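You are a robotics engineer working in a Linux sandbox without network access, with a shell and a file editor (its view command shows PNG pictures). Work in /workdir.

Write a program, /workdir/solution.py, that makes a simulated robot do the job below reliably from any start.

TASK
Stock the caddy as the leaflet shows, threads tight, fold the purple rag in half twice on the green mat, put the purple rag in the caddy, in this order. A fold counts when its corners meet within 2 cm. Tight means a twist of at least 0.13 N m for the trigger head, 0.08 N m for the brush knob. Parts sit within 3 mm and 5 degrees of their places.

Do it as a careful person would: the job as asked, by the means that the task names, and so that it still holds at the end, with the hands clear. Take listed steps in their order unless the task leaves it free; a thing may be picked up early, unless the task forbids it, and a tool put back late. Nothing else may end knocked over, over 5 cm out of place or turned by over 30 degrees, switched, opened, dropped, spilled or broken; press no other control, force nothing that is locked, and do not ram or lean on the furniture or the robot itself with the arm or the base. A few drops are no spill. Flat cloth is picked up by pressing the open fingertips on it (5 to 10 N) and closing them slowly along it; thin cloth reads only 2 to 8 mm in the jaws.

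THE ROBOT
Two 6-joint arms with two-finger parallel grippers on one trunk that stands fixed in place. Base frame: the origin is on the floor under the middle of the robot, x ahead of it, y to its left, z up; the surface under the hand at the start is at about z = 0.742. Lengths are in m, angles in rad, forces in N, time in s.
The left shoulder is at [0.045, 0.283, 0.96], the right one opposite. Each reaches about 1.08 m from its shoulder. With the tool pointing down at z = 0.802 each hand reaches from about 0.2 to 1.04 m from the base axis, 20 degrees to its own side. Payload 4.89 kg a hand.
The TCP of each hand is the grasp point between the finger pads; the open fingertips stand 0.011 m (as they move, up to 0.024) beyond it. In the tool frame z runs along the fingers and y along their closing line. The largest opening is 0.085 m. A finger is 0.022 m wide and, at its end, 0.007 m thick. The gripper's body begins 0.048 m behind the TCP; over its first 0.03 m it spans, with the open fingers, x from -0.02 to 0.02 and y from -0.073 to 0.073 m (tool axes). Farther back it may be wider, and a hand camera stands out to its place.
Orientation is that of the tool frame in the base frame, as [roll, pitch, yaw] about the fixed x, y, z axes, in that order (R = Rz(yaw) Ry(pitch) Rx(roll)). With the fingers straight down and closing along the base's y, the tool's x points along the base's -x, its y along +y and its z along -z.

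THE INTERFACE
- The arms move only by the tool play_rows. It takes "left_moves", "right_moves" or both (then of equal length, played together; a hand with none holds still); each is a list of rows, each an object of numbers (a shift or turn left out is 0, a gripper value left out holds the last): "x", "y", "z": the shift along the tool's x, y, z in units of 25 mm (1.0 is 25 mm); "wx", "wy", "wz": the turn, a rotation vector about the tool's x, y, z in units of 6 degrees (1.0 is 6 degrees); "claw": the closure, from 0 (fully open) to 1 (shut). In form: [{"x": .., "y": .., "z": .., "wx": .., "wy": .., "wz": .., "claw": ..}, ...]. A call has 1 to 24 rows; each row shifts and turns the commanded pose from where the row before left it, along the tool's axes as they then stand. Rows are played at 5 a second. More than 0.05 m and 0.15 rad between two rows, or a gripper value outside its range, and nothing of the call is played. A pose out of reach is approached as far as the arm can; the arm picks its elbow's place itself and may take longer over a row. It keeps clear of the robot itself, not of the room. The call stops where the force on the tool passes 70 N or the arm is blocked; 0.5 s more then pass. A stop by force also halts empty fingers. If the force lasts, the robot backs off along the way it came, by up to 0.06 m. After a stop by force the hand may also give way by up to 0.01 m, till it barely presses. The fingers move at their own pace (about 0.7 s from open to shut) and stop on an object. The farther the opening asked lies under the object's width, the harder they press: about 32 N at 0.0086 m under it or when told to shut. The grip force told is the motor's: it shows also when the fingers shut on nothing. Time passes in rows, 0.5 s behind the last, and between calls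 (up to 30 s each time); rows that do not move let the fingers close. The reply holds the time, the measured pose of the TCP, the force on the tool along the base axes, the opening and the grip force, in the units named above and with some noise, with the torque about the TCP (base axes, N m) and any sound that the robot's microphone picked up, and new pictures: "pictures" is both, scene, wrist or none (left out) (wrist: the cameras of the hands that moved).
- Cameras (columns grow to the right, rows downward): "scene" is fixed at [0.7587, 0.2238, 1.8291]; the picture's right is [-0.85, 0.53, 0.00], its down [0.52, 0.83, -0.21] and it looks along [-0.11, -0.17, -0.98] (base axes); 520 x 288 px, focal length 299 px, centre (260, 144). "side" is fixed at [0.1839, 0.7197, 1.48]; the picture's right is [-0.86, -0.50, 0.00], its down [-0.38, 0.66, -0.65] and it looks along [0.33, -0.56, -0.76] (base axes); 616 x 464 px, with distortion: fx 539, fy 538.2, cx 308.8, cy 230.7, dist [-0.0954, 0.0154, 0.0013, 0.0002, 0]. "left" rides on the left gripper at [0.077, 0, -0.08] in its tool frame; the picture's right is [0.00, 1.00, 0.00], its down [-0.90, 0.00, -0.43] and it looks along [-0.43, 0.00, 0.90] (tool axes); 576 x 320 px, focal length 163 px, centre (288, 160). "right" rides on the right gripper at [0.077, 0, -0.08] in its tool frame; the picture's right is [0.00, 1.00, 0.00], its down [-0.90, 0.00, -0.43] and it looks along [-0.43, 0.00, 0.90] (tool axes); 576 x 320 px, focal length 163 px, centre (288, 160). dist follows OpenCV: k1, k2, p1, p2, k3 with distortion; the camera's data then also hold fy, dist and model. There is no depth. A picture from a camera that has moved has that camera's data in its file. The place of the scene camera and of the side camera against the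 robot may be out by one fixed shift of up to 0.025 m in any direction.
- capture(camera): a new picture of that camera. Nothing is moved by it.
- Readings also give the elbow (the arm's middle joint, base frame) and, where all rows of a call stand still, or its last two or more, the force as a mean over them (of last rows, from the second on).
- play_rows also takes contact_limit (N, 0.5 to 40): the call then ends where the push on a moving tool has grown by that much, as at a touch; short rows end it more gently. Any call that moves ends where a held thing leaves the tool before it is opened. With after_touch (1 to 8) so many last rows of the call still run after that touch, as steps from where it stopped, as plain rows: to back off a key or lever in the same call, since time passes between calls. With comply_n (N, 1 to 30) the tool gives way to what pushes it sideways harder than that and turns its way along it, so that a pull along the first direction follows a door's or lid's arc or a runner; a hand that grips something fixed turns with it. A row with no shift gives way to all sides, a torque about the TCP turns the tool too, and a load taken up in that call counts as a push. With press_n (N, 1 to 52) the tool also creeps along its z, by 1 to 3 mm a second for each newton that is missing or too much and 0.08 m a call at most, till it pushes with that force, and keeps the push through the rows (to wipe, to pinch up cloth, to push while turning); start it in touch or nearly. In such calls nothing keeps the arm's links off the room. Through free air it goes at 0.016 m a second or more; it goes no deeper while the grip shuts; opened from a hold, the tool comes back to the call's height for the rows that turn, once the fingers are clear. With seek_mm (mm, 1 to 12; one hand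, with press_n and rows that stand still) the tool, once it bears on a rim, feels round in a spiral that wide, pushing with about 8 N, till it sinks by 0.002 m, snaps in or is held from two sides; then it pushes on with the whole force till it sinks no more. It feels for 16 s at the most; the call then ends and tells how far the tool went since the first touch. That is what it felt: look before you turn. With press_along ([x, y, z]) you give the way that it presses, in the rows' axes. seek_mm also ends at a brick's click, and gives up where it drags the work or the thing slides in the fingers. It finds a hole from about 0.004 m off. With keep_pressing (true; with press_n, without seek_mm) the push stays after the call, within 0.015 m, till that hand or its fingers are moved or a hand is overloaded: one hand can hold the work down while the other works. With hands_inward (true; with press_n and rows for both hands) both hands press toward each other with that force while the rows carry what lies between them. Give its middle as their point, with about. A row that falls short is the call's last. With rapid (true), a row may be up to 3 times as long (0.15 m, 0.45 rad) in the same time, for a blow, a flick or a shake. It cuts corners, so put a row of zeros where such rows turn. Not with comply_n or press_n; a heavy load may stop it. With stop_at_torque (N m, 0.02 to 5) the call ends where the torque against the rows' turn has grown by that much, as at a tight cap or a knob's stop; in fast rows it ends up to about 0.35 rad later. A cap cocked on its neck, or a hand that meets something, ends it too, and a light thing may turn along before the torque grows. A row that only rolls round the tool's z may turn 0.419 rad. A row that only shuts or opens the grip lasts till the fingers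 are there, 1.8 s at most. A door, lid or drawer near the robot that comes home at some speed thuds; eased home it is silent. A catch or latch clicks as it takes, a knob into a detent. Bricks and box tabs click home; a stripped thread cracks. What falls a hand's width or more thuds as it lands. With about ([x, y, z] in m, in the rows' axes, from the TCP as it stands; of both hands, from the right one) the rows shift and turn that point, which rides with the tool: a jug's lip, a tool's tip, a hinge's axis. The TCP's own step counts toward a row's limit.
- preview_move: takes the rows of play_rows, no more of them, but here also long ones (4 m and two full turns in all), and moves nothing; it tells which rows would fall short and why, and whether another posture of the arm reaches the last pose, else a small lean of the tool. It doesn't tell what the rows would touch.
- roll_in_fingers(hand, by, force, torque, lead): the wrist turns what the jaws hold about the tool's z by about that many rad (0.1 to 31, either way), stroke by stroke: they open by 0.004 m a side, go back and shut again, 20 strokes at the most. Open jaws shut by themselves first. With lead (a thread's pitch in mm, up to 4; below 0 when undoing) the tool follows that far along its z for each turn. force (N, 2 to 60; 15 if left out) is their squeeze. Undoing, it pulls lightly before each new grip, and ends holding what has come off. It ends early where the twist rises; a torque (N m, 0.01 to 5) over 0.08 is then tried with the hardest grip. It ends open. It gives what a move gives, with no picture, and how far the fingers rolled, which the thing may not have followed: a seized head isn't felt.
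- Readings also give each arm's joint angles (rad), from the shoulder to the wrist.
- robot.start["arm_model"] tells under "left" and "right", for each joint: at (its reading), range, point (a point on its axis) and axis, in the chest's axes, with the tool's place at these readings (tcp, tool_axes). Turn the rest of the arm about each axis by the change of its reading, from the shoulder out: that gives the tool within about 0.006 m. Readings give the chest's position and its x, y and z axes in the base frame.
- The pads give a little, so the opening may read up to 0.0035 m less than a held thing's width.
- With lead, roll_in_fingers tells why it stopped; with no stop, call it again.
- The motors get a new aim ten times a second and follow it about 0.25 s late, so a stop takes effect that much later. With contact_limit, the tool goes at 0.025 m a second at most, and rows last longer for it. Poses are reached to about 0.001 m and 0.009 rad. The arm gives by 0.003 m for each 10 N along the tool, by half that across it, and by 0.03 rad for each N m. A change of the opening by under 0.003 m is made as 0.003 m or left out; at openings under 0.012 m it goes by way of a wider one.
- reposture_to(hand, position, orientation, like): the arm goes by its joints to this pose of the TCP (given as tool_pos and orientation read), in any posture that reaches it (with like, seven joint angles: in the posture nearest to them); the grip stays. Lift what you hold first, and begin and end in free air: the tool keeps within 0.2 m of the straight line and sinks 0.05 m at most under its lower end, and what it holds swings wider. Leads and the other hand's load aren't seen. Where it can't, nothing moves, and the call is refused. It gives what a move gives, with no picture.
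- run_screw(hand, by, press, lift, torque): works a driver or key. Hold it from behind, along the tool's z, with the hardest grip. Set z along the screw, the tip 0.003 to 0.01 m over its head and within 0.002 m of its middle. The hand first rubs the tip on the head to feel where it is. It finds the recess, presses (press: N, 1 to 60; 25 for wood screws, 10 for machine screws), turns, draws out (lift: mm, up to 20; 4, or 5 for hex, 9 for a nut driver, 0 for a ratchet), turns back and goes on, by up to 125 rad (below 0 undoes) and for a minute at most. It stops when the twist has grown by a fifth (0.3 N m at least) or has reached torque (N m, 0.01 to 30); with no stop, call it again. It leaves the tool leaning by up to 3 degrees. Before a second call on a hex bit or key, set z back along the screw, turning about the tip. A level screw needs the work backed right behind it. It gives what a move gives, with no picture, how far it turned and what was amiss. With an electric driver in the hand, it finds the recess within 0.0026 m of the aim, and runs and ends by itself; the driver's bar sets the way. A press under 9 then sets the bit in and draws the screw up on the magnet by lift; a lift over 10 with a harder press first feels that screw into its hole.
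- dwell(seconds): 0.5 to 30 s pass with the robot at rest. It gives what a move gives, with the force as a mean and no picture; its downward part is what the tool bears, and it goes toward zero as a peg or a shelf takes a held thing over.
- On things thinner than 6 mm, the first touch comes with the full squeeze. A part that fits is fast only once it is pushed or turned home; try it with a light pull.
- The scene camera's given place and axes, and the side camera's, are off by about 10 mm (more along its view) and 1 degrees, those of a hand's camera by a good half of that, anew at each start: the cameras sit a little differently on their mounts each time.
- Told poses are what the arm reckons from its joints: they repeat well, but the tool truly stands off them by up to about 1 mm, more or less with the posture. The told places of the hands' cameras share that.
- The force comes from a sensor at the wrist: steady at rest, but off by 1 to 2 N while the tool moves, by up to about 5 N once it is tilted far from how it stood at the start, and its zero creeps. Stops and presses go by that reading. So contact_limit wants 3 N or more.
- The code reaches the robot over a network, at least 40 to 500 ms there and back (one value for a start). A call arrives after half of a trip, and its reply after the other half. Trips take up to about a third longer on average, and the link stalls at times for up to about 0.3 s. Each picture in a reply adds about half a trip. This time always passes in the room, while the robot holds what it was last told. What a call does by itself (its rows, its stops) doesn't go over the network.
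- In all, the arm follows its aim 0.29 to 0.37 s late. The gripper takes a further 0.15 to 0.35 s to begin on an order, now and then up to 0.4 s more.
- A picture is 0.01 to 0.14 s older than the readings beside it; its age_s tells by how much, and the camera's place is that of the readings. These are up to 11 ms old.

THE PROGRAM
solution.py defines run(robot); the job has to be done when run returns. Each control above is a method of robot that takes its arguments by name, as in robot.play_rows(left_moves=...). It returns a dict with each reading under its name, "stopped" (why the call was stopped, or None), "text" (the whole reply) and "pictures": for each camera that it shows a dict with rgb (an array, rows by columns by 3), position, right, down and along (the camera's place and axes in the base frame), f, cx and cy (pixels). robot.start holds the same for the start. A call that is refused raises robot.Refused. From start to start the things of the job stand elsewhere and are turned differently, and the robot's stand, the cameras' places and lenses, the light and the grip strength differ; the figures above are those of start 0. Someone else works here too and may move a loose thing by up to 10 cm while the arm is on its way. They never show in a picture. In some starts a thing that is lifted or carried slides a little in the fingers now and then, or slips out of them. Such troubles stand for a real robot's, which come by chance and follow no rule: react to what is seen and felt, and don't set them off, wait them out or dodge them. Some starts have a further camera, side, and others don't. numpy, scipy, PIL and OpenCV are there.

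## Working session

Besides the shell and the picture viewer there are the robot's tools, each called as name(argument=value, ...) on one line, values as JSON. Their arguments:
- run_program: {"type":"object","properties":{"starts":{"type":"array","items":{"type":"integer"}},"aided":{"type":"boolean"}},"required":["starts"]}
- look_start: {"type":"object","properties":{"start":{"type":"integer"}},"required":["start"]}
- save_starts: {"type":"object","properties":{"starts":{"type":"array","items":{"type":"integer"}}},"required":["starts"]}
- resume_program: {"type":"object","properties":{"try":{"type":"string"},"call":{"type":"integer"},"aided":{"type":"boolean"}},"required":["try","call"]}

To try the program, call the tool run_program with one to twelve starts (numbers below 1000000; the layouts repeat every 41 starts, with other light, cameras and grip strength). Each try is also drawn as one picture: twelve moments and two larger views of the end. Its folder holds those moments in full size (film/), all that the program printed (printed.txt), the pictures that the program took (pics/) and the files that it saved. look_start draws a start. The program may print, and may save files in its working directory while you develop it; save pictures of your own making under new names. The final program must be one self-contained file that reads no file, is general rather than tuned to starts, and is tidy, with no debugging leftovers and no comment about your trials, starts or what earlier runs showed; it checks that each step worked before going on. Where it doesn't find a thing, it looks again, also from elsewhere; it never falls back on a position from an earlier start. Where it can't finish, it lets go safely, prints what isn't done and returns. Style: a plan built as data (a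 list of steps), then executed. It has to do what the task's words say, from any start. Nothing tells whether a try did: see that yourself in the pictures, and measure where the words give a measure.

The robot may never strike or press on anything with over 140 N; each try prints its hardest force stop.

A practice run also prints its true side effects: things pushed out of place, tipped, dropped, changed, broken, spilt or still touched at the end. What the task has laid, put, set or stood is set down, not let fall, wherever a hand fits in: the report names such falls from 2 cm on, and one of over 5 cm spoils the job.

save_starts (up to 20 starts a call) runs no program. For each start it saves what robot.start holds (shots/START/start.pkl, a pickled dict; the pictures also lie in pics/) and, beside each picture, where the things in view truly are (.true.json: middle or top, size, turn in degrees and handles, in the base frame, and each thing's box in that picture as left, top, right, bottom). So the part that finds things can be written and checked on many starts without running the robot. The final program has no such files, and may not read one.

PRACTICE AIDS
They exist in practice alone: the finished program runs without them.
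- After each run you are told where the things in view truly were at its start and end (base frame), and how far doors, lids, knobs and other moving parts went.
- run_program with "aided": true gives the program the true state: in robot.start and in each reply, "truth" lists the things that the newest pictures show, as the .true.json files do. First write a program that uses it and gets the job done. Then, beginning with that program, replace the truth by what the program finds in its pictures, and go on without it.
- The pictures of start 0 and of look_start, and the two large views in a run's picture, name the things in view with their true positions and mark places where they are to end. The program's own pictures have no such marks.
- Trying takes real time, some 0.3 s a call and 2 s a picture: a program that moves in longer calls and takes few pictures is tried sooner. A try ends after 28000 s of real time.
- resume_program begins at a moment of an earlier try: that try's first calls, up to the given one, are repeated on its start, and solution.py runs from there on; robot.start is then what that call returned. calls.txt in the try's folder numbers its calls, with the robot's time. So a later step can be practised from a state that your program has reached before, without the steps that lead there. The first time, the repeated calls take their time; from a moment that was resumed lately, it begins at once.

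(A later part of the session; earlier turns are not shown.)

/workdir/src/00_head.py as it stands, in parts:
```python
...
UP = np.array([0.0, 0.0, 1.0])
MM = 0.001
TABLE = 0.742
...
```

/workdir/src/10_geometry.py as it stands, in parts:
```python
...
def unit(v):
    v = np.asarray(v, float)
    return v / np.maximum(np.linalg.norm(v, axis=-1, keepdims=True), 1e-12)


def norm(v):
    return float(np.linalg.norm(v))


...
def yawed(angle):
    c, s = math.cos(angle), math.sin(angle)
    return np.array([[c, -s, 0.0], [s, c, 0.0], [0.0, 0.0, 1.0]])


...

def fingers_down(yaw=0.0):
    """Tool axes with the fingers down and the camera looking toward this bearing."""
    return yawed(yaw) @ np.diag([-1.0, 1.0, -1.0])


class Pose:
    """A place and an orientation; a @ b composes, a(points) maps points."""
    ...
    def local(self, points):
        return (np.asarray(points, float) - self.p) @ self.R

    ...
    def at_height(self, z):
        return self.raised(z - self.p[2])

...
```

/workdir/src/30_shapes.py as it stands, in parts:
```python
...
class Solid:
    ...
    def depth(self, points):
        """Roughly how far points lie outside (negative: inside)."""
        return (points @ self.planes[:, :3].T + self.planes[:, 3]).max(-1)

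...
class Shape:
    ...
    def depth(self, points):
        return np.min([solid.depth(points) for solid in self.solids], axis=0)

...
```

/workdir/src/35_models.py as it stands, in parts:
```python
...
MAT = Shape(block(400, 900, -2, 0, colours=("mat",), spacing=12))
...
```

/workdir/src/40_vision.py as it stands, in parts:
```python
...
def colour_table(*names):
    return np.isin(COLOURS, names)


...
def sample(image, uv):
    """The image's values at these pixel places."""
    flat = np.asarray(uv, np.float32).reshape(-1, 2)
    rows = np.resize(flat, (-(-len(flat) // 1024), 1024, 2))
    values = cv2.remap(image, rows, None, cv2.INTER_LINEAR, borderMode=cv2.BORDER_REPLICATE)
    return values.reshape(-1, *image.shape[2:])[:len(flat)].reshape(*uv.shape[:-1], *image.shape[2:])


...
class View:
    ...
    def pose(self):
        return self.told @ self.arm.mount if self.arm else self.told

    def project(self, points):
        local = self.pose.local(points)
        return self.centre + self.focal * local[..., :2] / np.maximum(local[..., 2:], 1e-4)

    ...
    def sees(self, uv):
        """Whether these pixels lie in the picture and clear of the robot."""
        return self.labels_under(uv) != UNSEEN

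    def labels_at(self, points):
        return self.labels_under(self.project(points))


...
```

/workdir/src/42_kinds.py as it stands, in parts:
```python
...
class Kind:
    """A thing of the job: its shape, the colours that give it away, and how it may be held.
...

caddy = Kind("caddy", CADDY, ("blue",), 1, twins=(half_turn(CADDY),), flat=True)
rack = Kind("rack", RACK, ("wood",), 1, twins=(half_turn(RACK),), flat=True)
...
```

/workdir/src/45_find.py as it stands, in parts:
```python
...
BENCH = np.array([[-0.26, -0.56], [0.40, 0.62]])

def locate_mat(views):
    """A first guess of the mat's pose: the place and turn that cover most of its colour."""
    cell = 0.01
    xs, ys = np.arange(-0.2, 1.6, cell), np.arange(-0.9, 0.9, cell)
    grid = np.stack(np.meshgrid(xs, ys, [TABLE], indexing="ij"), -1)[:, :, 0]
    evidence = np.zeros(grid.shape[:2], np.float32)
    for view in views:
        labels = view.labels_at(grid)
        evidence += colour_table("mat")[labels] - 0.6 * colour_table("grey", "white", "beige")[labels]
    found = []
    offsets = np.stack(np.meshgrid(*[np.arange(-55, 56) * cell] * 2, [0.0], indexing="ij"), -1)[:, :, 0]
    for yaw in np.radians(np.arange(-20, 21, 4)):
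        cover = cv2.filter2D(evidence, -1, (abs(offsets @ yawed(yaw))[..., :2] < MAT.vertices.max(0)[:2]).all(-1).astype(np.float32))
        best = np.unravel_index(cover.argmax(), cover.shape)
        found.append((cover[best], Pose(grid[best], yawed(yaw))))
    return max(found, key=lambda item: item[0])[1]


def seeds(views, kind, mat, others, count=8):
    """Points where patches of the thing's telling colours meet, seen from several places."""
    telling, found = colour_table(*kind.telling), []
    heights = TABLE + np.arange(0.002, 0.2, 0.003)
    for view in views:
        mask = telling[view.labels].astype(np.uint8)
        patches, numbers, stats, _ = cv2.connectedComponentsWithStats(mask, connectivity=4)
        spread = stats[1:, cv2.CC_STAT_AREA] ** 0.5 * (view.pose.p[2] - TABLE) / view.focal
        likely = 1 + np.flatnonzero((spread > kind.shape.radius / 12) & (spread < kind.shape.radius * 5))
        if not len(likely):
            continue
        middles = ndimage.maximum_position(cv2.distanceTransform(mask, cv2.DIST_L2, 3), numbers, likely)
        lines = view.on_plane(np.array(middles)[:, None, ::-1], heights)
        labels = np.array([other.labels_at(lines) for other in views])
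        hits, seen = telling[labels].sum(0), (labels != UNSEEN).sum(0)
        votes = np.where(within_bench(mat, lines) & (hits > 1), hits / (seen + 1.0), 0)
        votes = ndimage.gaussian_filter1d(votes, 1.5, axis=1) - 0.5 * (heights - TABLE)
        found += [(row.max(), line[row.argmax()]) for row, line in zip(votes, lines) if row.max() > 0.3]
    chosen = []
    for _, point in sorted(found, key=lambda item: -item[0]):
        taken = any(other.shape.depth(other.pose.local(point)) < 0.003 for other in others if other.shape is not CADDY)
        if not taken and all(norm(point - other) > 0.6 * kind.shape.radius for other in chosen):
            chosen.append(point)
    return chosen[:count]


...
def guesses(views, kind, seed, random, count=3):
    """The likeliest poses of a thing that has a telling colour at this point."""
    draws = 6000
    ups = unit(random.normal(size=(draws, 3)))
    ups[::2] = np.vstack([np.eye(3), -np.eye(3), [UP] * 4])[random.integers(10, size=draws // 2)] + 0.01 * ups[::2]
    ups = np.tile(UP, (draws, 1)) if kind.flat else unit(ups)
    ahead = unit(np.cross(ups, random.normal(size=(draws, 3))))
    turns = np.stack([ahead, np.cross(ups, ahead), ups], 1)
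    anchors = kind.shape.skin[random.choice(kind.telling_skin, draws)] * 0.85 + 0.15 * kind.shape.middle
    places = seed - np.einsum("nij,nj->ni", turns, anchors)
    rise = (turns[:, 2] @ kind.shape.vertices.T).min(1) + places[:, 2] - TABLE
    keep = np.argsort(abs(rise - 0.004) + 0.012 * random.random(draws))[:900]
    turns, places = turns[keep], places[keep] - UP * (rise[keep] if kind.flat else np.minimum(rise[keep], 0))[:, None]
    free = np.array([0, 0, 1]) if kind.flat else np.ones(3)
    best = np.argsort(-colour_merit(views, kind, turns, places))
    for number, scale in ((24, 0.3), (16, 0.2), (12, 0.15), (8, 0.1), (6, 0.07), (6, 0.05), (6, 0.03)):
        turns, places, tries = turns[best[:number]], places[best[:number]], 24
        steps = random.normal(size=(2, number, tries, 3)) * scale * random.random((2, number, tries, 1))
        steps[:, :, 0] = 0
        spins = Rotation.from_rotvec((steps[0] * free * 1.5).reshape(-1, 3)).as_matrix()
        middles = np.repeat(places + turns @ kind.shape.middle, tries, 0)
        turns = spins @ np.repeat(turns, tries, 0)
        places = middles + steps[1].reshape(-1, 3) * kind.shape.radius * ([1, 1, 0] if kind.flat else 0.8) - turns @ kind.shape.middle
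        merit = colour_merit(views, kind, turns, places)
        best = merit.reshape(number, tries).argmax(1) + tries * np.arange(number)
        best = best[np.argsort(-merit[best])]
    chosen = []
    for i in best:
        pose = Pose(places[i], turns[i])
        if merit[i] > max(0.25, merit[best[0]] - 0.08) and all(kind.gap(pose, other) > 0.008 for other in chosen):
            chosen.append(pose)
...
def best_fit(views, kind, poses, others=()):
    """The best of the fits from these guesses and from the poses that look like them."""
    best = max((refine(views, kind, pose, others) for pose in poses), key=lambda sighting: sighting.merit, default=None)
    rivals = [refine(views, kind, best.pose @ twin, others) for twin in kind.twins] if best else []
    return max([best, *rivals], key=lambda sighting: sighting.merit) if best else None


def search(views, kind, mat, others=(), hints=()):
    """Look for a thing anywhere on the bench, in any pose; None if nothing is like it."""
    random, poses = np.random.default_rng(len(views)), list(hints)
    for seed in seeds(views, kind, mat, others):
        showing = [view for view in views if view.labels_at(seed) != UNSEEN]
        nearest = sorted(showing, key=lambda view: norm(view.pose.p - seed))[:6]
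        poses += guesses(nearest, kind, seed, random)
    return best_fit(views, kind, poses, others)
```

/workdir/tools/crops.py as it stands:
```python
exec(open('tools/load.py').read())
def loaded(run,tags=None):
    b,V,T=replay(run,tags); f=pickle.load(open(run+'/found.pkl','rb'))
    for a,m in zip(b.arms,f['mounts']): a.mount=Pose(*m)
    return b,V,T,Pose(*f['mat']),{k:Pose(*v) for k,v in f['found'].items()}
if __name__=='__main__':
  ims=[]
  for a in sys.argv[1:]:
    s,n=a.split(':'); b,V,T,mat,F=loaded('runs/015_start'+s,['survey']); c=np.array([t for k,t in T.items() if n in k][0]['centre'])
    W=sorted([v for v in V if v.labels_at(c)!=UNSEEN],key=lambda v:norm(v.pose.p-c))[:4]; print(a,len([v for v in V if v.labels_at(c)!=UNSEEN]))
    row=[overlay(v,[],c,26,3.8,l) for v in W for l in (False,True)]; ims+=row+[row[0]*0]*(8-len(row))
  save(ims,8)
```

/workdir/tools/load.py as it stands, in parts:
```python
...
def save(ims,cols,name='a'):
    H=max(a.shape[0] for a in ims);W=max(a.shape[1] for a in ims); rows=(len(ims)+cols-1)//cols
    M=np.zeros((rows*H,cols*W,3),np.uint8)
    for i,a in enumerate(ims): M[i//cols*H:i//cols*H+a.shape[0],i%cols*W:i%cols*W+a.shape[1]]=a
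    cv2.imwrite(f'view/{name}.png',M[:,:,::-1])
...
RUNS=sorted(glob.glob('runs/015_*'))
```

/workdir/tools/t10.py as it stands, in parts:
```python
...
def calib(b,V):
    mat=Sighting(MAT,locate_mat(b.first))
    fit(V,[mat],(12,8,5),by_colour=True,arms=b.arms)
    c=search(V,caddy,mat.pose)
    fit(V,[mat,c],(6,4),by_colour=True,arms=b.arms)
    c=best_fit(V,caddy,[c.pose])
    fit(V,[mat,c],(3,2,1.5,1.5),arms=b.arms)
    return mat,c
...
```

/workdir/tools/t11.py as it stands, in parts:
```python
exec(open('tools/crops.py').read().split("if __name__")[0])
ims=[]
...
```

resume_program(try="018_start43", call=73, aided=true)

```text
start 43: the program ran to its end; ended at 228 s after 17 calls; force stops 0; side effects: none; picture: runs/021_start43/film.png
truly, at the start (base frame, m): square bottle middle [0.469, -0.183, 0.806], turned -9.0 degrees; dip tube middle [0.5, 0.4, 0.814], turned -90.0 degrees; seat brush middle [0.641, -0.319, 0.765], turned 127.0 degrees; roller handle middle [0.663, 0.387, 0.826], turned -172.0 degrees; lint roll middle [0.461, -0.27, 0.78], turned 148.0 degrees; roll cover middle [0.741, -0.345, 0.78], turned 137.0 degrees; trigger head middle [0.812, 0.4, 0.756], turned 77.0 degrees; brush knob middle [0.563, -0.349, 0.755], turned 66.0 degrees; purple rag middle [0.624, -0.099, 0.758], its own corners [[0.598, -0.089, 0.744], [0.547, -0.166, 0.781], [0.577, -0.203, 0.744], [0.768, -0.041, 0.745]], 40% lying open; green mat top [0.6, -0.01, 0.742], turned 90.0 degrees; caddy top [0.555, 0.218, 0.747], turned 86.0 degrees; torch middle [0.824, -0.55, 0.883], turned -90.0 degrees; caddy middle [0.597, 0.215, 0.766], turned -94.0 degrees; red plug middle [0.634, -0.521, 0.747], turned 90.0 degrees; red plug middle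 [0.634, -0.567, 0.747], turned 90.0 degrees; radio middle [0.824, -0.64, 0.89], turned -90.0 degrees
truly, at the end (base frame, m): square bottle middle [0.503, 0.282, 0.811], turned 0.0 degrees; dip tube middle [0.5, 0.4, 0.814], turned -90.0 degrees; seat brush middle [0.609, 0.264, 0.77], turned 90.0 degrees; roller handle middle [0.663, 0.387, 0.826], turned -172.0 degrees; lint roll middle [0.613, 0.154, 0.785], turned -180.0 degrees; roll cover middle [0.7, -0.386, 0.765], turned 138.0 degrees; trigger head middle [0.812, 0.4, 0.756], turned 77.0 degrees; brush knob middle [0.557, 0.218, 0.76], turned 90.0 degrees; purple rag middle [0.576, -0.114, 0.754], its own corners [[0.518, -0.054, 0.744], [0.502, -0.061, 0.759], [0.509, -0.048, 0.747], [0.509, -0.057, 0.746]], 26% lying open; green mat top [0.6, -0.01, 0.742], turned 90.0 degrees; caddy top [0.555, 0.218, 0.747], turned 86.0 degrees; vent cap middle [0.475, 0.555, 0.753], turned -90.0 degrees; caddy middle [0.597, 0.215, 0.766], turned -94.0 degrees; tank lid middle [0.585, 0.53, 0.756], turned -90.0 degrees; waste tank middle [0.71, 0.53, 0.79], turned -90.0 degrees; float middle [0.59, 0.615, 0.751], turned -90.0 degrees
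True
variant 1
fold2 t188 w15.6 24.9 open 0.26 top 32 (469,-11,2) (467,-20,20) (467,-9,19) (466,-15,6) |  
   z0 25.9 z 29.9 [ 4.2 -3.6 13.4]
scooped t201 w15.6 10.5 open 0.23 top 48 (488,-29,6) (475,-34,48) (488,-27,7) (483,-32,7) | r(0,3,24) r(13,-1,-19) r(-1,4,23) r(6,4,22) 
side t211 w15.6 9.6 open 0.14 top 231 (530,-71,190) (518,-76,231) (531,-69,191) (526,-74,191) | r(1,3,23) r(13,0,-18) r(-1,4,22) r(6,4,22) 
over4 t221 w15.6 9.6 open 0.23 top 57 (538,-80,15) (524,-85,57) (538,-78,17) (533,-83,17) | r(0,3,24) r(12,0,-18) r(-2,4,22) r(5,4,22) 
carried t227 w15.6 49.5 open 0.26 top 29 (518,-54,2) (502,-61,17) (509,-48,5) (509,-57,4) |  
   SPREAD 0.017 0.023
```

resume_program(try="018_start43", call=73, aided=true)

```text
start 43: the program ran to its end; ended at 229 s after 17 calls; force stops 0; side effects: none; picture: runs/022_start43/film.png
truly, at the start (base frame, m): square bottle middle [0.469, -0.183, 0.806], turned -9.0 degrees; dip tube middle [0.5, 0.4, 0.814], turned -90.0 degrees; seat brush middle [0.641, -0.319, 0.765], turned 127.0 degrees; roller handle middle [0.663, 0.387, 0.826], turned -172.0 degrees; lint roll middle [0.461, -0.27, 0.78], turned 148.0 degrees; roll cover middle [0.741, -0.345, 0.78], turned 137.0 degrees; trigger head middle [0.812, 0.4, 0.756], turned 77.0 degrees; brush knob middle [0.563, -0.349, 0.755], turned 66.0 degrees; purple rag middle [0.624, -0.099, 0.758], its own corners [[0.598, -0.089, 0.744], [0.547, -0.166, 0.781], [0.577, -0.203, 0.744], [0.768, -0.041, 0.745]], 40% lying open; green mat top [0.6, -0.01, 0.742], turned 90.0 degrees; caddy top [0.555, 0.218, 0.747], turned 86.0 degrees; torch middle [0.824, -0.55, 0.883], turned -90.0 degrees; caddy middle [0.597, 0.215, 0.766], turned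 -94.0 degrees; red plug middle [0.634, -0.521, 0.747], turned 90.0 degrees; red plug middle [0.634, -0.567, 0.747], turned 90.0 degrees; radio middle [0.824, -0.64, 0.89], turned -90.0 degrees
truly, at the end (base frame, m): square bottle middle [0.503, 0.282, 0.811], turned 0.0 degrees; dip tube middle [0.5, 0.4, 0.814], turned -90.0 degrees; seat brush middle [0.609, 0.264, 0.77], turned 90.0 degrees; roller handle middle [0.663, 0.387, 0.826], turned -172.0 degrees; lint roll middle [0.613, 0.154, 0.785], turned -180.0 degrees; roll cover middle [0.7, -0.386, 0.765], turned 138.0 degrees; trigger head middle [0.812, 0.4, 0.756], turned 77.0 degrees; brush knob middle [0.557, 0.218, 0.76], turned 90.0 degrees; purple rag middle [0.585, -0.112, 0.755], its own corners [[0.531, -0.053, 0.744], [0.52, -0.047, 0.774], [0.522, -0.04, 0.747], [0.52, -0.048, 0.75]], 25% lying open; green mat top [0.6, -0.01, 0.742], turned 90.0 degrees; caddy top [0.555, 0.218, 0.747], turned 86.0 degrees; vent cap middle [0.475, 0.555, 0.753], turned -90.0 degrees; caddy middle [0.597, 0.215, 0.766], turned -94.0 degrees; tank lid middle [0.585, 0.53, 0.756], turned -90.0 degrees; waste tank middle [0.71, 0.53, 0.79], turned -90.0 degrees; float middle [0.59, 0.615, 0.751], turned -90.0 degrees
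True
variant 2
fold2 t188 w15.6 24.9 open 0.26 top 32 (469,-11,2) (467,-20,20) (467,-9,19) (466,-15,6) |  
   z0 25.2 z 28.2 [-0.5  8.2 13.7]
scooped t201 w15.6 12.0 open 0.22 top 47 (483,-9,2) (471,-15,47) (474,-6,6) (475,-12,6) | r(34,23,17) r(46,-4,-19) r(43,24,12) r(42,18,15) 
side t210 w15.6 11.1 open 0.15 top 235 (481,-73,181) (472,-80,235) (474,-69,191) (474,-76,191) | r(36,24,24) r(45,-8,-20) r(43,22,13) r(43,16,17) 
over4 t220 w15.6 11.1 open 0.23 top 54 (531,-63,2) (522,-60,54) (524,-58,9) (524,-65,10) | r(35,23,21) r(44,-8,-20) r(42,22,13) r(42,16,17) 
carried t228 w15.6 50.1 open 0.25 top 33 (531,-53,2) (520,-47,32) (522,-40,5) (520,-48,8) |  
   SPREAD 0.016 0.033
```

resume_program(try="018_start43", call=73, aided=true)

```text
start 43: the program ran to its end; ended at 229 s after 17 calls; force stops 0; side effects: none; picture: runs/023_start43/film.png
truly, at the start (base frame, m): square bottle middle [0.469, -0.183, 0.806], turned -9.0 degrees; dip tube middle [0.5, 0.4, 0.814], turned -90.0 degrees; seat brush middle [0.641, -0.319, 0.765], turned 127.0 degrees; roller handle middle [0.663, 0.387, 0.826], turned -172.0 degrees; lint roll middle [0.461, -0.27, 0.78], turned 148.0 degrees; roll cover middle [0.741, -0.345, 0.78], turned 137.0 degrees; trigger head middle [0.812, 0.4, 0.756], turned 77.0 degrees; brush knob middle [0.563, -0.349, 0.755], turned 66.0 degrees; purple rag middle [0.624, -0.099, 0.758], its own corners [[0.598, -0.089, 0.744], [0.547, -0.166, 0.781], [0.577, -0.203, 0.744], [0.768, -0.041, 0.745]], 40% lying open; green mat top [0.6, -0.01, 0.742], turned 90.0 degrees; caddy top [0.555, 0.218, 0.747], turned 86.0 degrees; torch middle [0.824, -0.55, 0.883], turned -90.0 degrees; caddy middle [0.597, 0.215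, 0.766], turned -94.0 degrees; red plug middle [0.634, -0.521, 0.747], turned 90.0 degrees; red plug middle [0.634, -0.567, 0.747], turned 90.0 degrees; radio middle [0.824, -0.64, 0.89], turned -90.0 degrees
truly, at the end (base frame, m): square bottle middle [0.503, 0.282, 0.811], turned 0.0 degrees; dip tube middle [0.5, 0.4, 0.814], turned -90.0 degrees; seat brush middle [0.609, 0.264, 0.77], turned 90.0 degrees; roller handle middle [0.663, 0.387, 0.826], turned -172.0 degrees; lint roll middle [0.613, 0.154, 0.785], turned -180.0 degrees; roll cover middle [0.7, -0.386, 0.765], turned 138.0 degrees; trigger head middle [0.812, 0.4, 0.756], turned 77.0 degrees; brush knob middle [0.557, 0.218, 0.76], turned 90.0 degrees; purple rag middle [0.589, -0.139, 0.754], its own corners [[0.527, -0.071, 0.744], [0.514, -0.094, 0.758], [0.516, -0.077, 0.758], [0.516, -0.073, 0.746]], 25% lying open; green mat top [0.6, -0.01, 0.742], turned 90.0 degrees; caddy top [0.555, 0.218, 0.747], turned 86.0 degrees; vent cap middle [0.475, 0.555, 0.753], turned -90.0 degrees; caddy middle [0.597, 0.215, 0.766], turned -94.0 degrees; tank lid middle [0.585, 0.53, 0.756], turned -90.0 degrees; waste tank middle [0.71, 0.53, 0.79], turned -90.0 degrees; float middle [0.59, 0.615, 0.751], turned -90.0 degrees
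True
variant 3
fold2 t188 w15.6 24.9 open 0.26 top 32 (469,-11,2) (467,-20,20) (467,-9,19) (466,-15,6) |  
   z0 25.7 z 31.8 [ 1.   1.5 12.3]
scooped t202 w15.6 9.6 open 0.23 top 39 (469,-24,2) (469,-41,18) (467,-28,18) (465,-29,6) |  
side t211 w15.6 8.4 open 0.11 top 219 (484,-89,68) (468,-40,113) (466,-50,90) (466,-59,84) |  
over4 t221 w15.6 8.1 open 0.23 top 45 (527,-71,2) (515,-95,16) (516,-77,16) (516,-74,4) |  
carried t229 w15.6 49.5 open 0.25 top 44 (527,-71,2) (514,-94,16) (516,-77,16) (516,-73,4) |  
   SPREAD 0.026 0.03
```

```bash
cd /workdir; python3 tools/cv.py 4 '02[0-3]*' tags=side,carried
```

```text
(no output)
```

View /workdir/view/a.png

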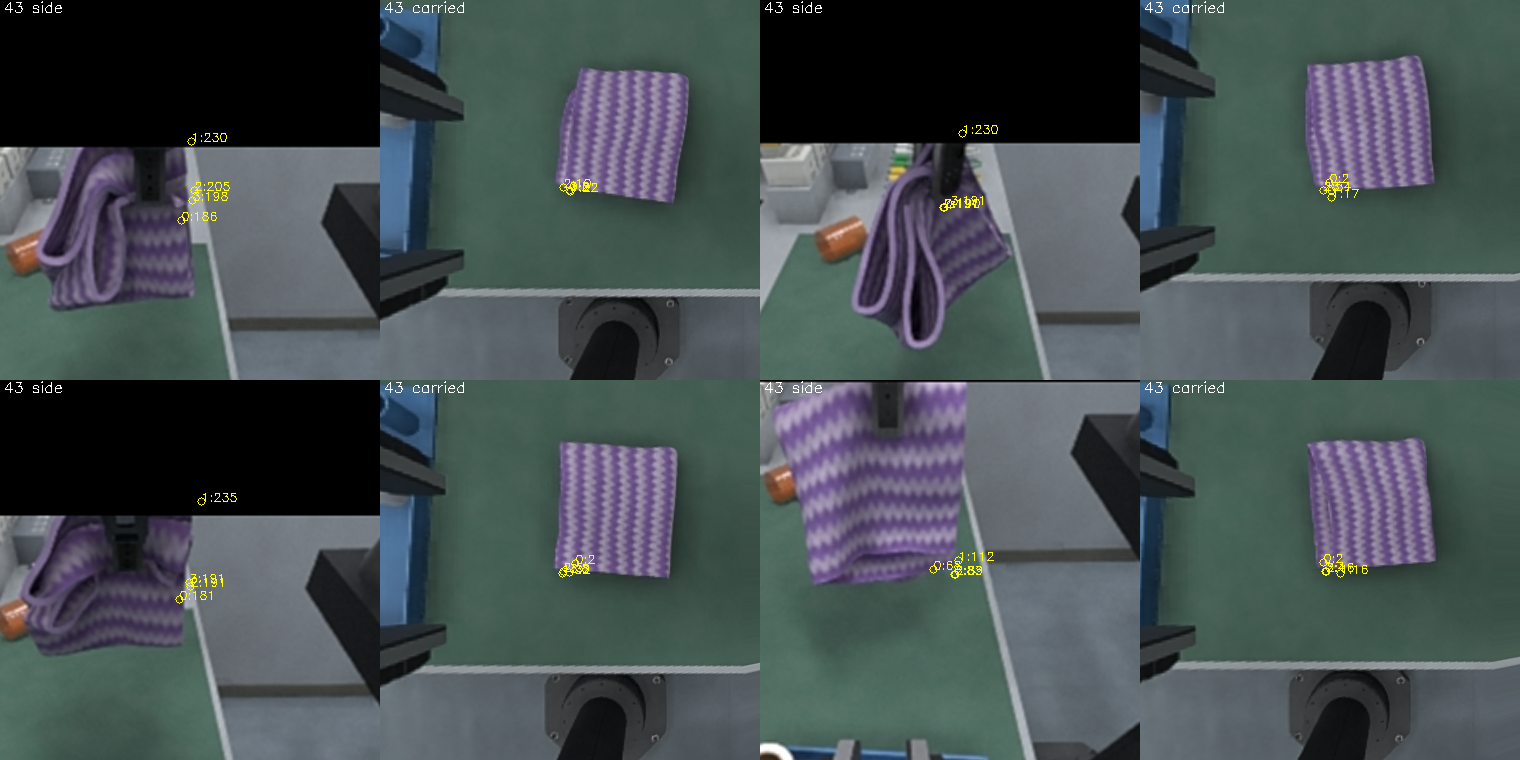

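```bash
cd /workdir
python3 - <<'E'
import re
p='src/45_find.py'; s=open(p).read()
a=s.index('def locate_mat'); b=s.index('def seeds')
s=s[:a]+'''def locate_flat(views, kind, yaws):
    """A first guess of a large flat thing's pose: the place and turn that cover most of its colour."""
    cell, shape = 0.005, kind.shape
    grid = plan_grid(np.arange(-0.2, 1.6, cell), np.arange(-0.9, 0.9, cell), TABLE + shape.middle[2] / 2)
    worth = np.where(colour_table(*kind.telling), 1.0, -0.6 * colour_table("mat", "grey", "white", "beige"))
    evidence = sum(worth[view.labels_at(grid)] for view in views).astype(np.float32)
    steps = np.arange(-int(shape.radius / cell), int(shape.radius / cell) + 1) * cell
    middle = np.r_[shape.middle[:2], shape.vertices[:, 2].min() + MM]
    found = []
    for yaw in np.radians(yaws):
        footprint = shape.depth(plan_grid(steps, steps, 0.0) @ yawed(yaw) + middle) < 0
        covered = cv2.filter2D(evidence, -1, footprint.astype(np.float32))
        best = np.unravel_index(covered.argmax(), covered.shape)
        found.append((covered[best], Pose(grid[best] - yawed(yaw) @ middle, yawed(yaw)).at_height(TABLE)))
    return max(found, key=lambda item: item[0])[1]


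'''+s[b:]
s=s.replace('''    random, poses = np.random.default_rng(len(views)), list(hints)
    for seed in''','''    random, poses = np.random.default_rng(len(views)), list(hints)
    if kind.flat:
        return best_fit(views, kind, [*poses, locate_flat(views, kind, range(0, 180, 4))], others)
    for seed in''')
s=s.replace('''    ups = np.tile(UP, (draws, 1)) if kind.flat else unit(ups)
''','''    ups = unit(ups)
''').replace('''places[keep] - UP * (rise[keep] if kind.flat else np.minimum(rise[keep], 0))[:, None]
    free = np.array([0, 0, 1]) if kind.flat else np.ones(3)
''','''places[keep] - UP * np.minimum(rise[keep], 0)[:, None]
''').replace('(steps[0] * free * 1.5)','(steps[0] * 1.5)').replace('* ([1, 1, 0] if kind.flat else 0.8)','* 0.8')
s+='''def raised_points(views, mat):
    """Points on whatever stands on the table: for each place, the height at which the pictures agree best."""
    cell, heights = 0.004, np.r_[0:0.06:0.004, 0.06:0.3:0.006]
    ground = mat(plan_grid(*[np.arange(low - 0.05, high + 0.08, cell) for low, high in BENCH.T], 0.0))
    logs = [np.log(view.image + 0.15) for view in views]

    def mean(image):
        return cv2.GaussianBlur(image, (0, 0), 1.5)

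    agreement = []
    for height in heights:
        total, own, count = 0, 0, 0
        for view, image in zip(views, logs):
            uv = view.project(ground + UP * height)
            seen = cv2.erode(view.sees(uv).astype(np.float32), np.ones((5, 5)))
            detail = sample(image, uv)
            detail -= mean(detail)
            detail *= (seen / np.sqrt(mean((detail ** 2).sum(-1)) + 0.02 ** 2))[..., None]
            total, own, count = total + detail, own + (detail ** 2).sum(-1), count + seen
        agreement.append(mean(((total ** 2).sum(-1) - own) / np.maximum(count * (count - 1), 8)))
    agreement = np.array(agreement)
    best, height = agreement.max(0), heights[agreement.argmax(0)]
    sure = (best > 0.4) & (best > agreement[:2].max(0) + 0.15) & (height > 0.01)
    sure &= abs(height - ndimage.median_filter(np.where(sure, height, 0), 5)) < 0.012
    return (ground + UP * height[..., None])[sure]


'''
open(p,'w').write(s)
p='src/10_geometry.py'; s=open(p).read()
s=s.replace('''def fingers_down''','''def plan_grid(xs, ys, z):
    return np.stack(np.meshgrid(xs, ys, [z], indexing="ij"), -1)[:, :, 0]


def fingers_down''')
open(p,'w').write(s)
p='src/42_kinds.py'; s=open(p).read()
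s=s.replace('''caddy = Kind(''','''green_mat = Kind("green mat", MAT, ("mat",), 2, flat=True)
caddy = Kind(''')
open(p,'w').write(s)
E
sed -i 's/locate_mat(b.first)/locate_flat(b.first,green_mat,range(-20,21,4))/' tools/t10.py
cat > tools/t12.py <<'E'
exec(open('tools/crops.py').read().split("if __name__")[0])
def one(s):
    b,V,T,mat,F=loaded('runs/015_start'+s,['survey']); t0=time.time(); P=raised_points(V,mat); dt=time.time()-t0
    g=mat(plan_grid(np.arange(0.48,-0.31,-0.002),np.arange(0.70,-0.61,-0.002),0))
    W=[(sample(v.rgb,v.project(g)).astype(float),v.sees(v.project(g))/np.linalg.norm((g-v.pose.p)[...,:2],axis=-1).clip(0.02)**6) for v in V]
    im=(sum(a*w[...,None] for a,w in W)/(sum(w for a,w in W)+1e-9)[...,None]*0.8).astype(np.uint8)
    q=mat.local(P); col=cv2.applyColorMap((q[:,2]/0.28*255).clip(0,255).astype(np.uint8)[:,None],cv2.COLORMAP_TURBO)[:,0,::-1]
    im=np.ascontiguousarray(im)
    for p,c in zip(q,col): cv2.circle(im,(int((0.70-p[1])/0.002),int((0.48-p[0])/0.002)),1,c.tolist(),-1)
    cv2.putText(im,'%s %d %.1fs'%(s,len(P),dt),(3,12),0,.5,(255,255,255)); return im
from multiprocessing import Pool
save(Pool(2).map(one,sys.argv[1:]),2)
E
export OMP_NUM_THREADS=1 OPENBLAS_NUM_THREADS=1; python3 tools/t10.py; python3 tools/t12.py 43 59 61 63 66 77
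```

```text
43 20s cadd(-0.1,-0.3,0.0|0/0|0.64) rack0.52 bott(0.4,0.7,-0.0|0/0|0.64) hand(0.6,-1.1,-1.1|0/0|0.68) cove(0.5,-0.2,0.0|179/0|0.73) brus(0.3,0.1,-0.0|0/0|0.60) knob(0.3,-0.2,0.3|178/0|0.80) roll(0.5,0.1,0.1|0/0|0.64) head!!(-16.3,-3.6,21.9|13/102|0.37) tube!!(434.7,-157.3,-44.2|72/0|0.45)
44 23s cadd(-0.6,-0.2,0.0|0/0|0.66) rack0.68 bott(0.3,0.9,-0.6|0/0|0.63) hand(-0.9,0.8,-0.8|0/0|0.67) cove!!(10.3,-1.6,0.8|164/0|0.48) brus(0.1,0.4,0.0|0/0|0.64) knob(1.1,1.2,-0.4|0/0|0.68) roll!!(-0.9,9.1,1.7|18/5|0.48) head(-1.2,1.0,-0.2|2/0|0.62) tube(-0.4,-1.3,0.3|0/0|0.61)
49 24s cadd(-0.2,-0.1,0.0|0/0|0.63) rack0.53 bott(-0.4,-1.3,0.0|0/0|0.58) hand(0.0,-0.8,-0.8|0/0|0.66) cove(-0.5,-1.3,0.6|179/0|0.63) brus(-0.6,-0.7,1.0|0/0|0.58) knob(-0.4,-0.5,1.5|178/0|0.76) roll(-0.8,-0.9,1.5|180/0|0.61) head(0.9,-0.2,0.8|88/88|0.52) tube(0.8,-1.1,0.4|0/0|0.56)
52 22s cadd(1.2,-0.5,0.0|0/0|0.63) rack0.54 bott(2.3,0.4,-0.3|0/0|0.59) hand(0.1,-0.1,-0.4|0/0|0.64) cove(1.7,0.3,0.5|179/0|0.62) brus(1.1,-0.2,0.6|0/0|0.63) knob(1.7,-0.2,0.7|178/0|0.72) roll(0.8,0.6,1.0|180/0|0.60) head(0.8,-2.2,5.3|87/100|0.44) tube!!(-62.3,156.2,-53.0|83/0|0.45)
57 22s cadd(-0.3,-0.7,0.0|0/0|0.63) rack0.56 bott(0.7,-0.1,0.2|0/0|0.62) hand(-0.6,-0.4,-0.7|0/0|0.64) cove(1.0,0.4,-0.8|180/0|0.59) brus(1.1,0.2,0.5|0/0|0.60) knob(0.8,0.1,-0.1|178/0|0.67) roll(1.2,0.4,0.2|0/0|0.63) head!!(-306.8,223.1,-5.0|22/0|0.36) tube!!(322.8,-925.9,-18.6|43/0|0.44)
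59 20s cadd(-0.1,-0.3,0.0|0/0|0.64) rack0.48 bott(-0.3,-0.0,0.3|0/0|0.65) hand(-0.9,-1.0,0.3|51/51|0.62) cove(-0.6,0.1,-0.3|179/0|0.60) brus(-1.3,0.4,0.1|0/0|0.60) knob(-0.9,0.1,0.7|179/0|0.83) roll(-1.4,0.2,0.6|0/0|0.64) head(0.8,-0.8,-0.6|2/0|0.56) tube(-0.5,-1.5,-0.8|1/0|0.57)
61 18s cadd(-0.7,-0.8,0.0|0/0|0.62) rack0.54 bott(-0.9,1.7,0.1|0/0|0.56) hand(-0.3,-2.1,-1.5|31/31|0.68) cove(0.6,0.6,-0.5|179/0|0.59) brus(-0.2,0.2,-0.2|0/0|0.59) knob(0.4,-0.3,1.4|1/0|0.77) roll(0.1,0.7,0.2|0/0|0.61) head(0.0,-2.3,0.6|98/98|0.57) tube(-0.9,-2.0,-0.5|1/0|0.56)
63 18s cadd(0.4,0.2,0.0|0/0|0.60) rack0.62 bott(0.9,1.0,-0.2|0/0|0.62) hand(-1.3,-1.6,2.0|97/96|0.64) cove(1.6,-0.4,0.2|179/0|0.66) brus(1.1,0.7,0.3|0/0|0.61) knob(1.0,-0.8,1.5|179/0|0.77) roll(0.8,0.6,0.5|0/0|0.58) head(1.3,-1.6,2.8|94/98|0.50) tube(0.9,-1.7,0.5|0/0|0.54)
66 18s cadd(-0.6,1.0,0.0|0/0|0.60) rack0.62 bott(0.5,1.0,-0.8|0/0|0.56) hand(-1.4,1.0,1.7|49/50|0.58) cove!!(-7.3,0.4,2.2|166/0|0.50) brus(0.8,1.1,-0.2|0/0|0.61) knob(1.2,2.2,-0.6|0/0|0.74) roll(1.0,1.6,0.5|0/0|0.60) head(-1.9,-1.3,3.4|88/88|0.50) tube(-0.3,-1.9,0.5|1/0|0.58)
67 25s cadd(-0.3,-1.0,0.0|0/0|0.59) rack0.51 bott(1.9,-1.1,0.5|1/0|0.58) hand(-0.6,-2.0,-0.9|0/0|0.60) cove(1.7,-1.1,0.6|179/0|0.64) brus(0.8,-1.6,0.8|0/0|0.59) knob(1.4,-1.0,1.5|178/0|0.78) roll(0.7,-0.6,0.7|0/0|0.63) head(0.5,-1.9,0.7|3/0|0.57) tube(-0.6,-1.9,-0.5|1/0|0.52)
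71 20s cadd(0.5,1.1,0.0|0/0|0.64) rack0.64 bott(-0.7,0.9,-0.0|0/0|0.64) hand(1.7,0.7,-0.2|0/0|0.70) cove(-0.7,1.5,-0.5|180/0|0.64) brus(-0.8,1.4,-0.3|0/0|0.65) knob(0.1,0.8,-0.2|0/0|0.73) roll(-0.0,1.3,0.5|180/0|0.68) head!!(-7.0,8.5,11.0|28/28|0.40) tube(1.6,0.6,0.5|1/0|0.59)
77 24s cadd(0.1,0.0,0.0|0/0|0.65) rack0.55 bott(-1.2,-1.5,0.2|0/0|0.60) hand(0.9,1.0,-0.7|0/0|0.68) cove(-1.7,-1.6,0.9|180/0|0.58) brus(-1.1,0.0,-0.4|0/0|0.63) knob(-1.7,-1.5,1.1|178/0|0.70) roll(-1.0,-1.5,0.8|0/0|0.57) head(0.1,1.5,-0.4|83/84|0.63) tube(0.6,0.1,-0.1|1/0|0.59)
```

View /workdir/view/a.png

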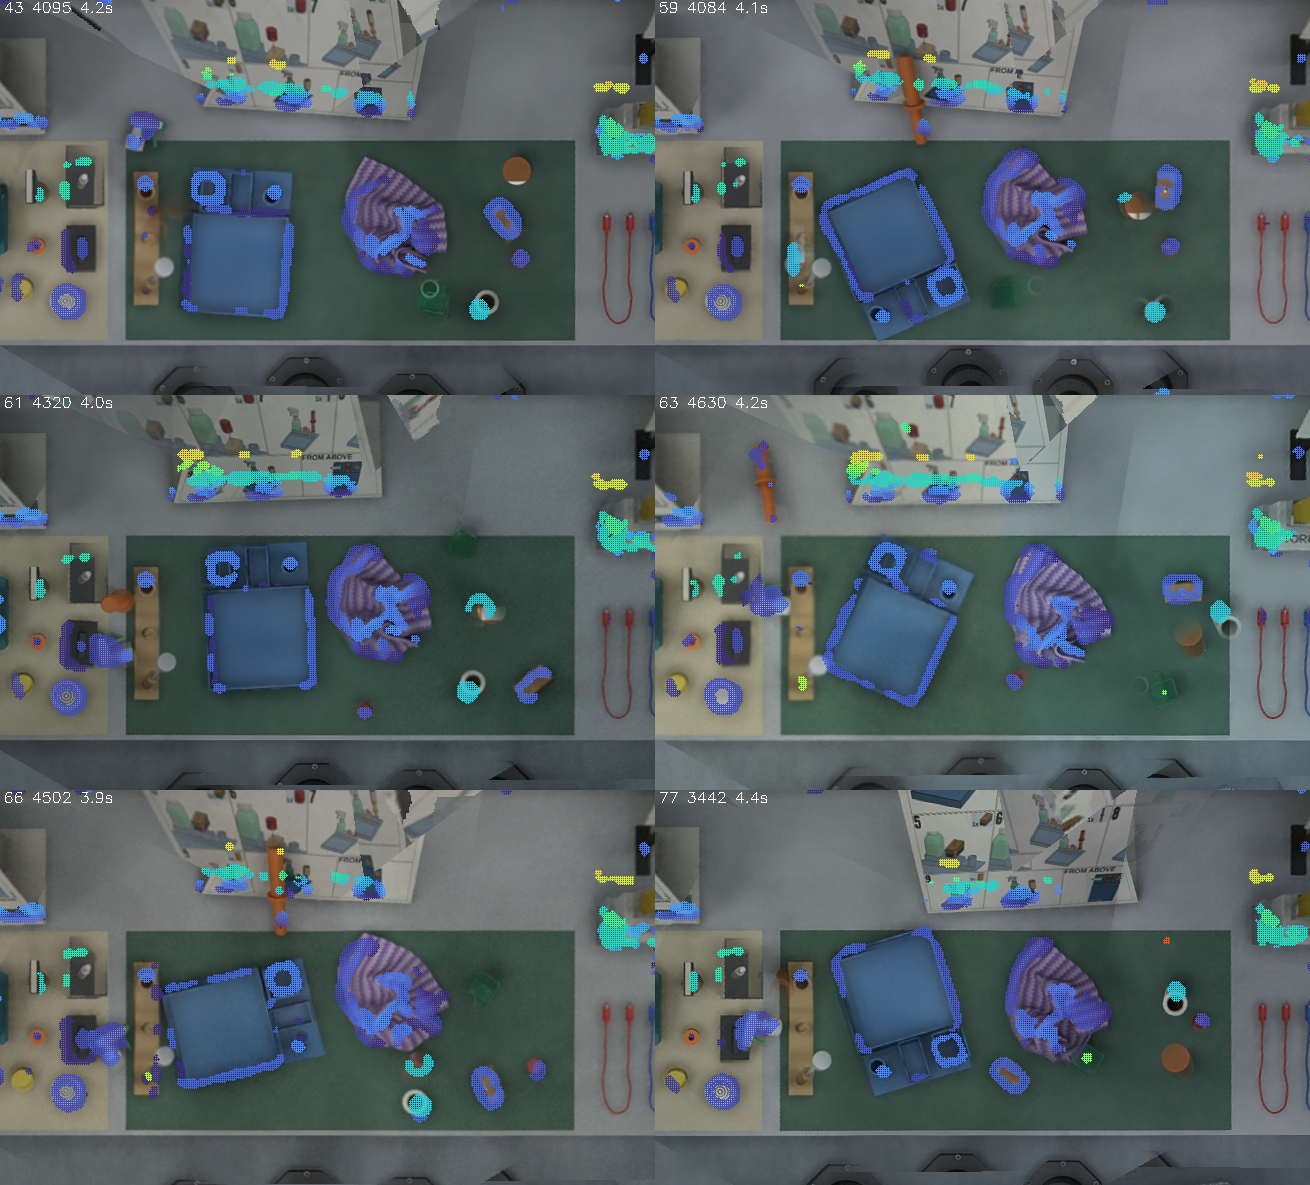

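```bash
cd /workdir; export OMP_NUM_THREADS=1 OPENBLAS_NUM_THREADS=1; python3 tools/crops.py 43:trigger 57:trigger 71:trigger 52:trigger 43:dip 57:dip 63:waste; cat > tools/t13.py <<'E'
exec(open('tools/crops.py').read().split("if __name__")[0])
for r in RUNS:
    b,V,T,mat,F=loaded(r,[0]); print(r[-2:],mat.local(F['rack'].p),np.degrees(F['rack'].yaw).round(1),np.degrees(mat.yaw).round(1),mat.local(T['dip tube']['centre']))
E
python3 tools/t13.py
```

```text
43:trigger 5
57:trigger 5
71:trigger 3
52:trigger 6
43:dip 4
57:dip 6
63:waste 5
43 [0.0034 0.4096 0.0007] -180.0 0.0 [-0.1003  0.4107  0.0719]
44 [-0.0002  0.4094  0.0007] 0.1 0.1 [-0.0992  0.4098  0.0718]
49 [-0.      0.4103  0.0004] -0.2 -0.1 [-0.1005  0.4102  0.0724]
52 [0.0073 0.4095 0.0007] -179.8 0.1 [-0.1009  0.4108  0.0721]
57 [0.0035 0.4094 0.0006] -179.9 0.1 [-0.1     0.4107  0.0724]
59 [0.005  0.4097 0.0008] 179.9 -0.1 [-0.0995  0.4106  0.0725]
61 [0.0032 0.4089 0.001 ] -180.0 0.1 [-0.0996  0.4108  0.0721]
63 [-0.0003  0.4098  0.0009] 0.1 0.0 [-0.1007  0.4111  0.0721]
66 [-0.0003  0.4093  0.0006] 0.0 0.1 [-0.0995  0.41    0.0715]
67 [0.0038 0.4101 0.0006] -179.9 0.2 [-0.0996  0.412   0.0723]
71 [0.0002 0.4098 0.0005] -0.2 -0.2 [-0.1013  0.4089  0.0718]
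77 [ 0.0056  0.4105 -0.0002] 179.9 -0.2 [-0.1006  0.4094  0.0721]
```

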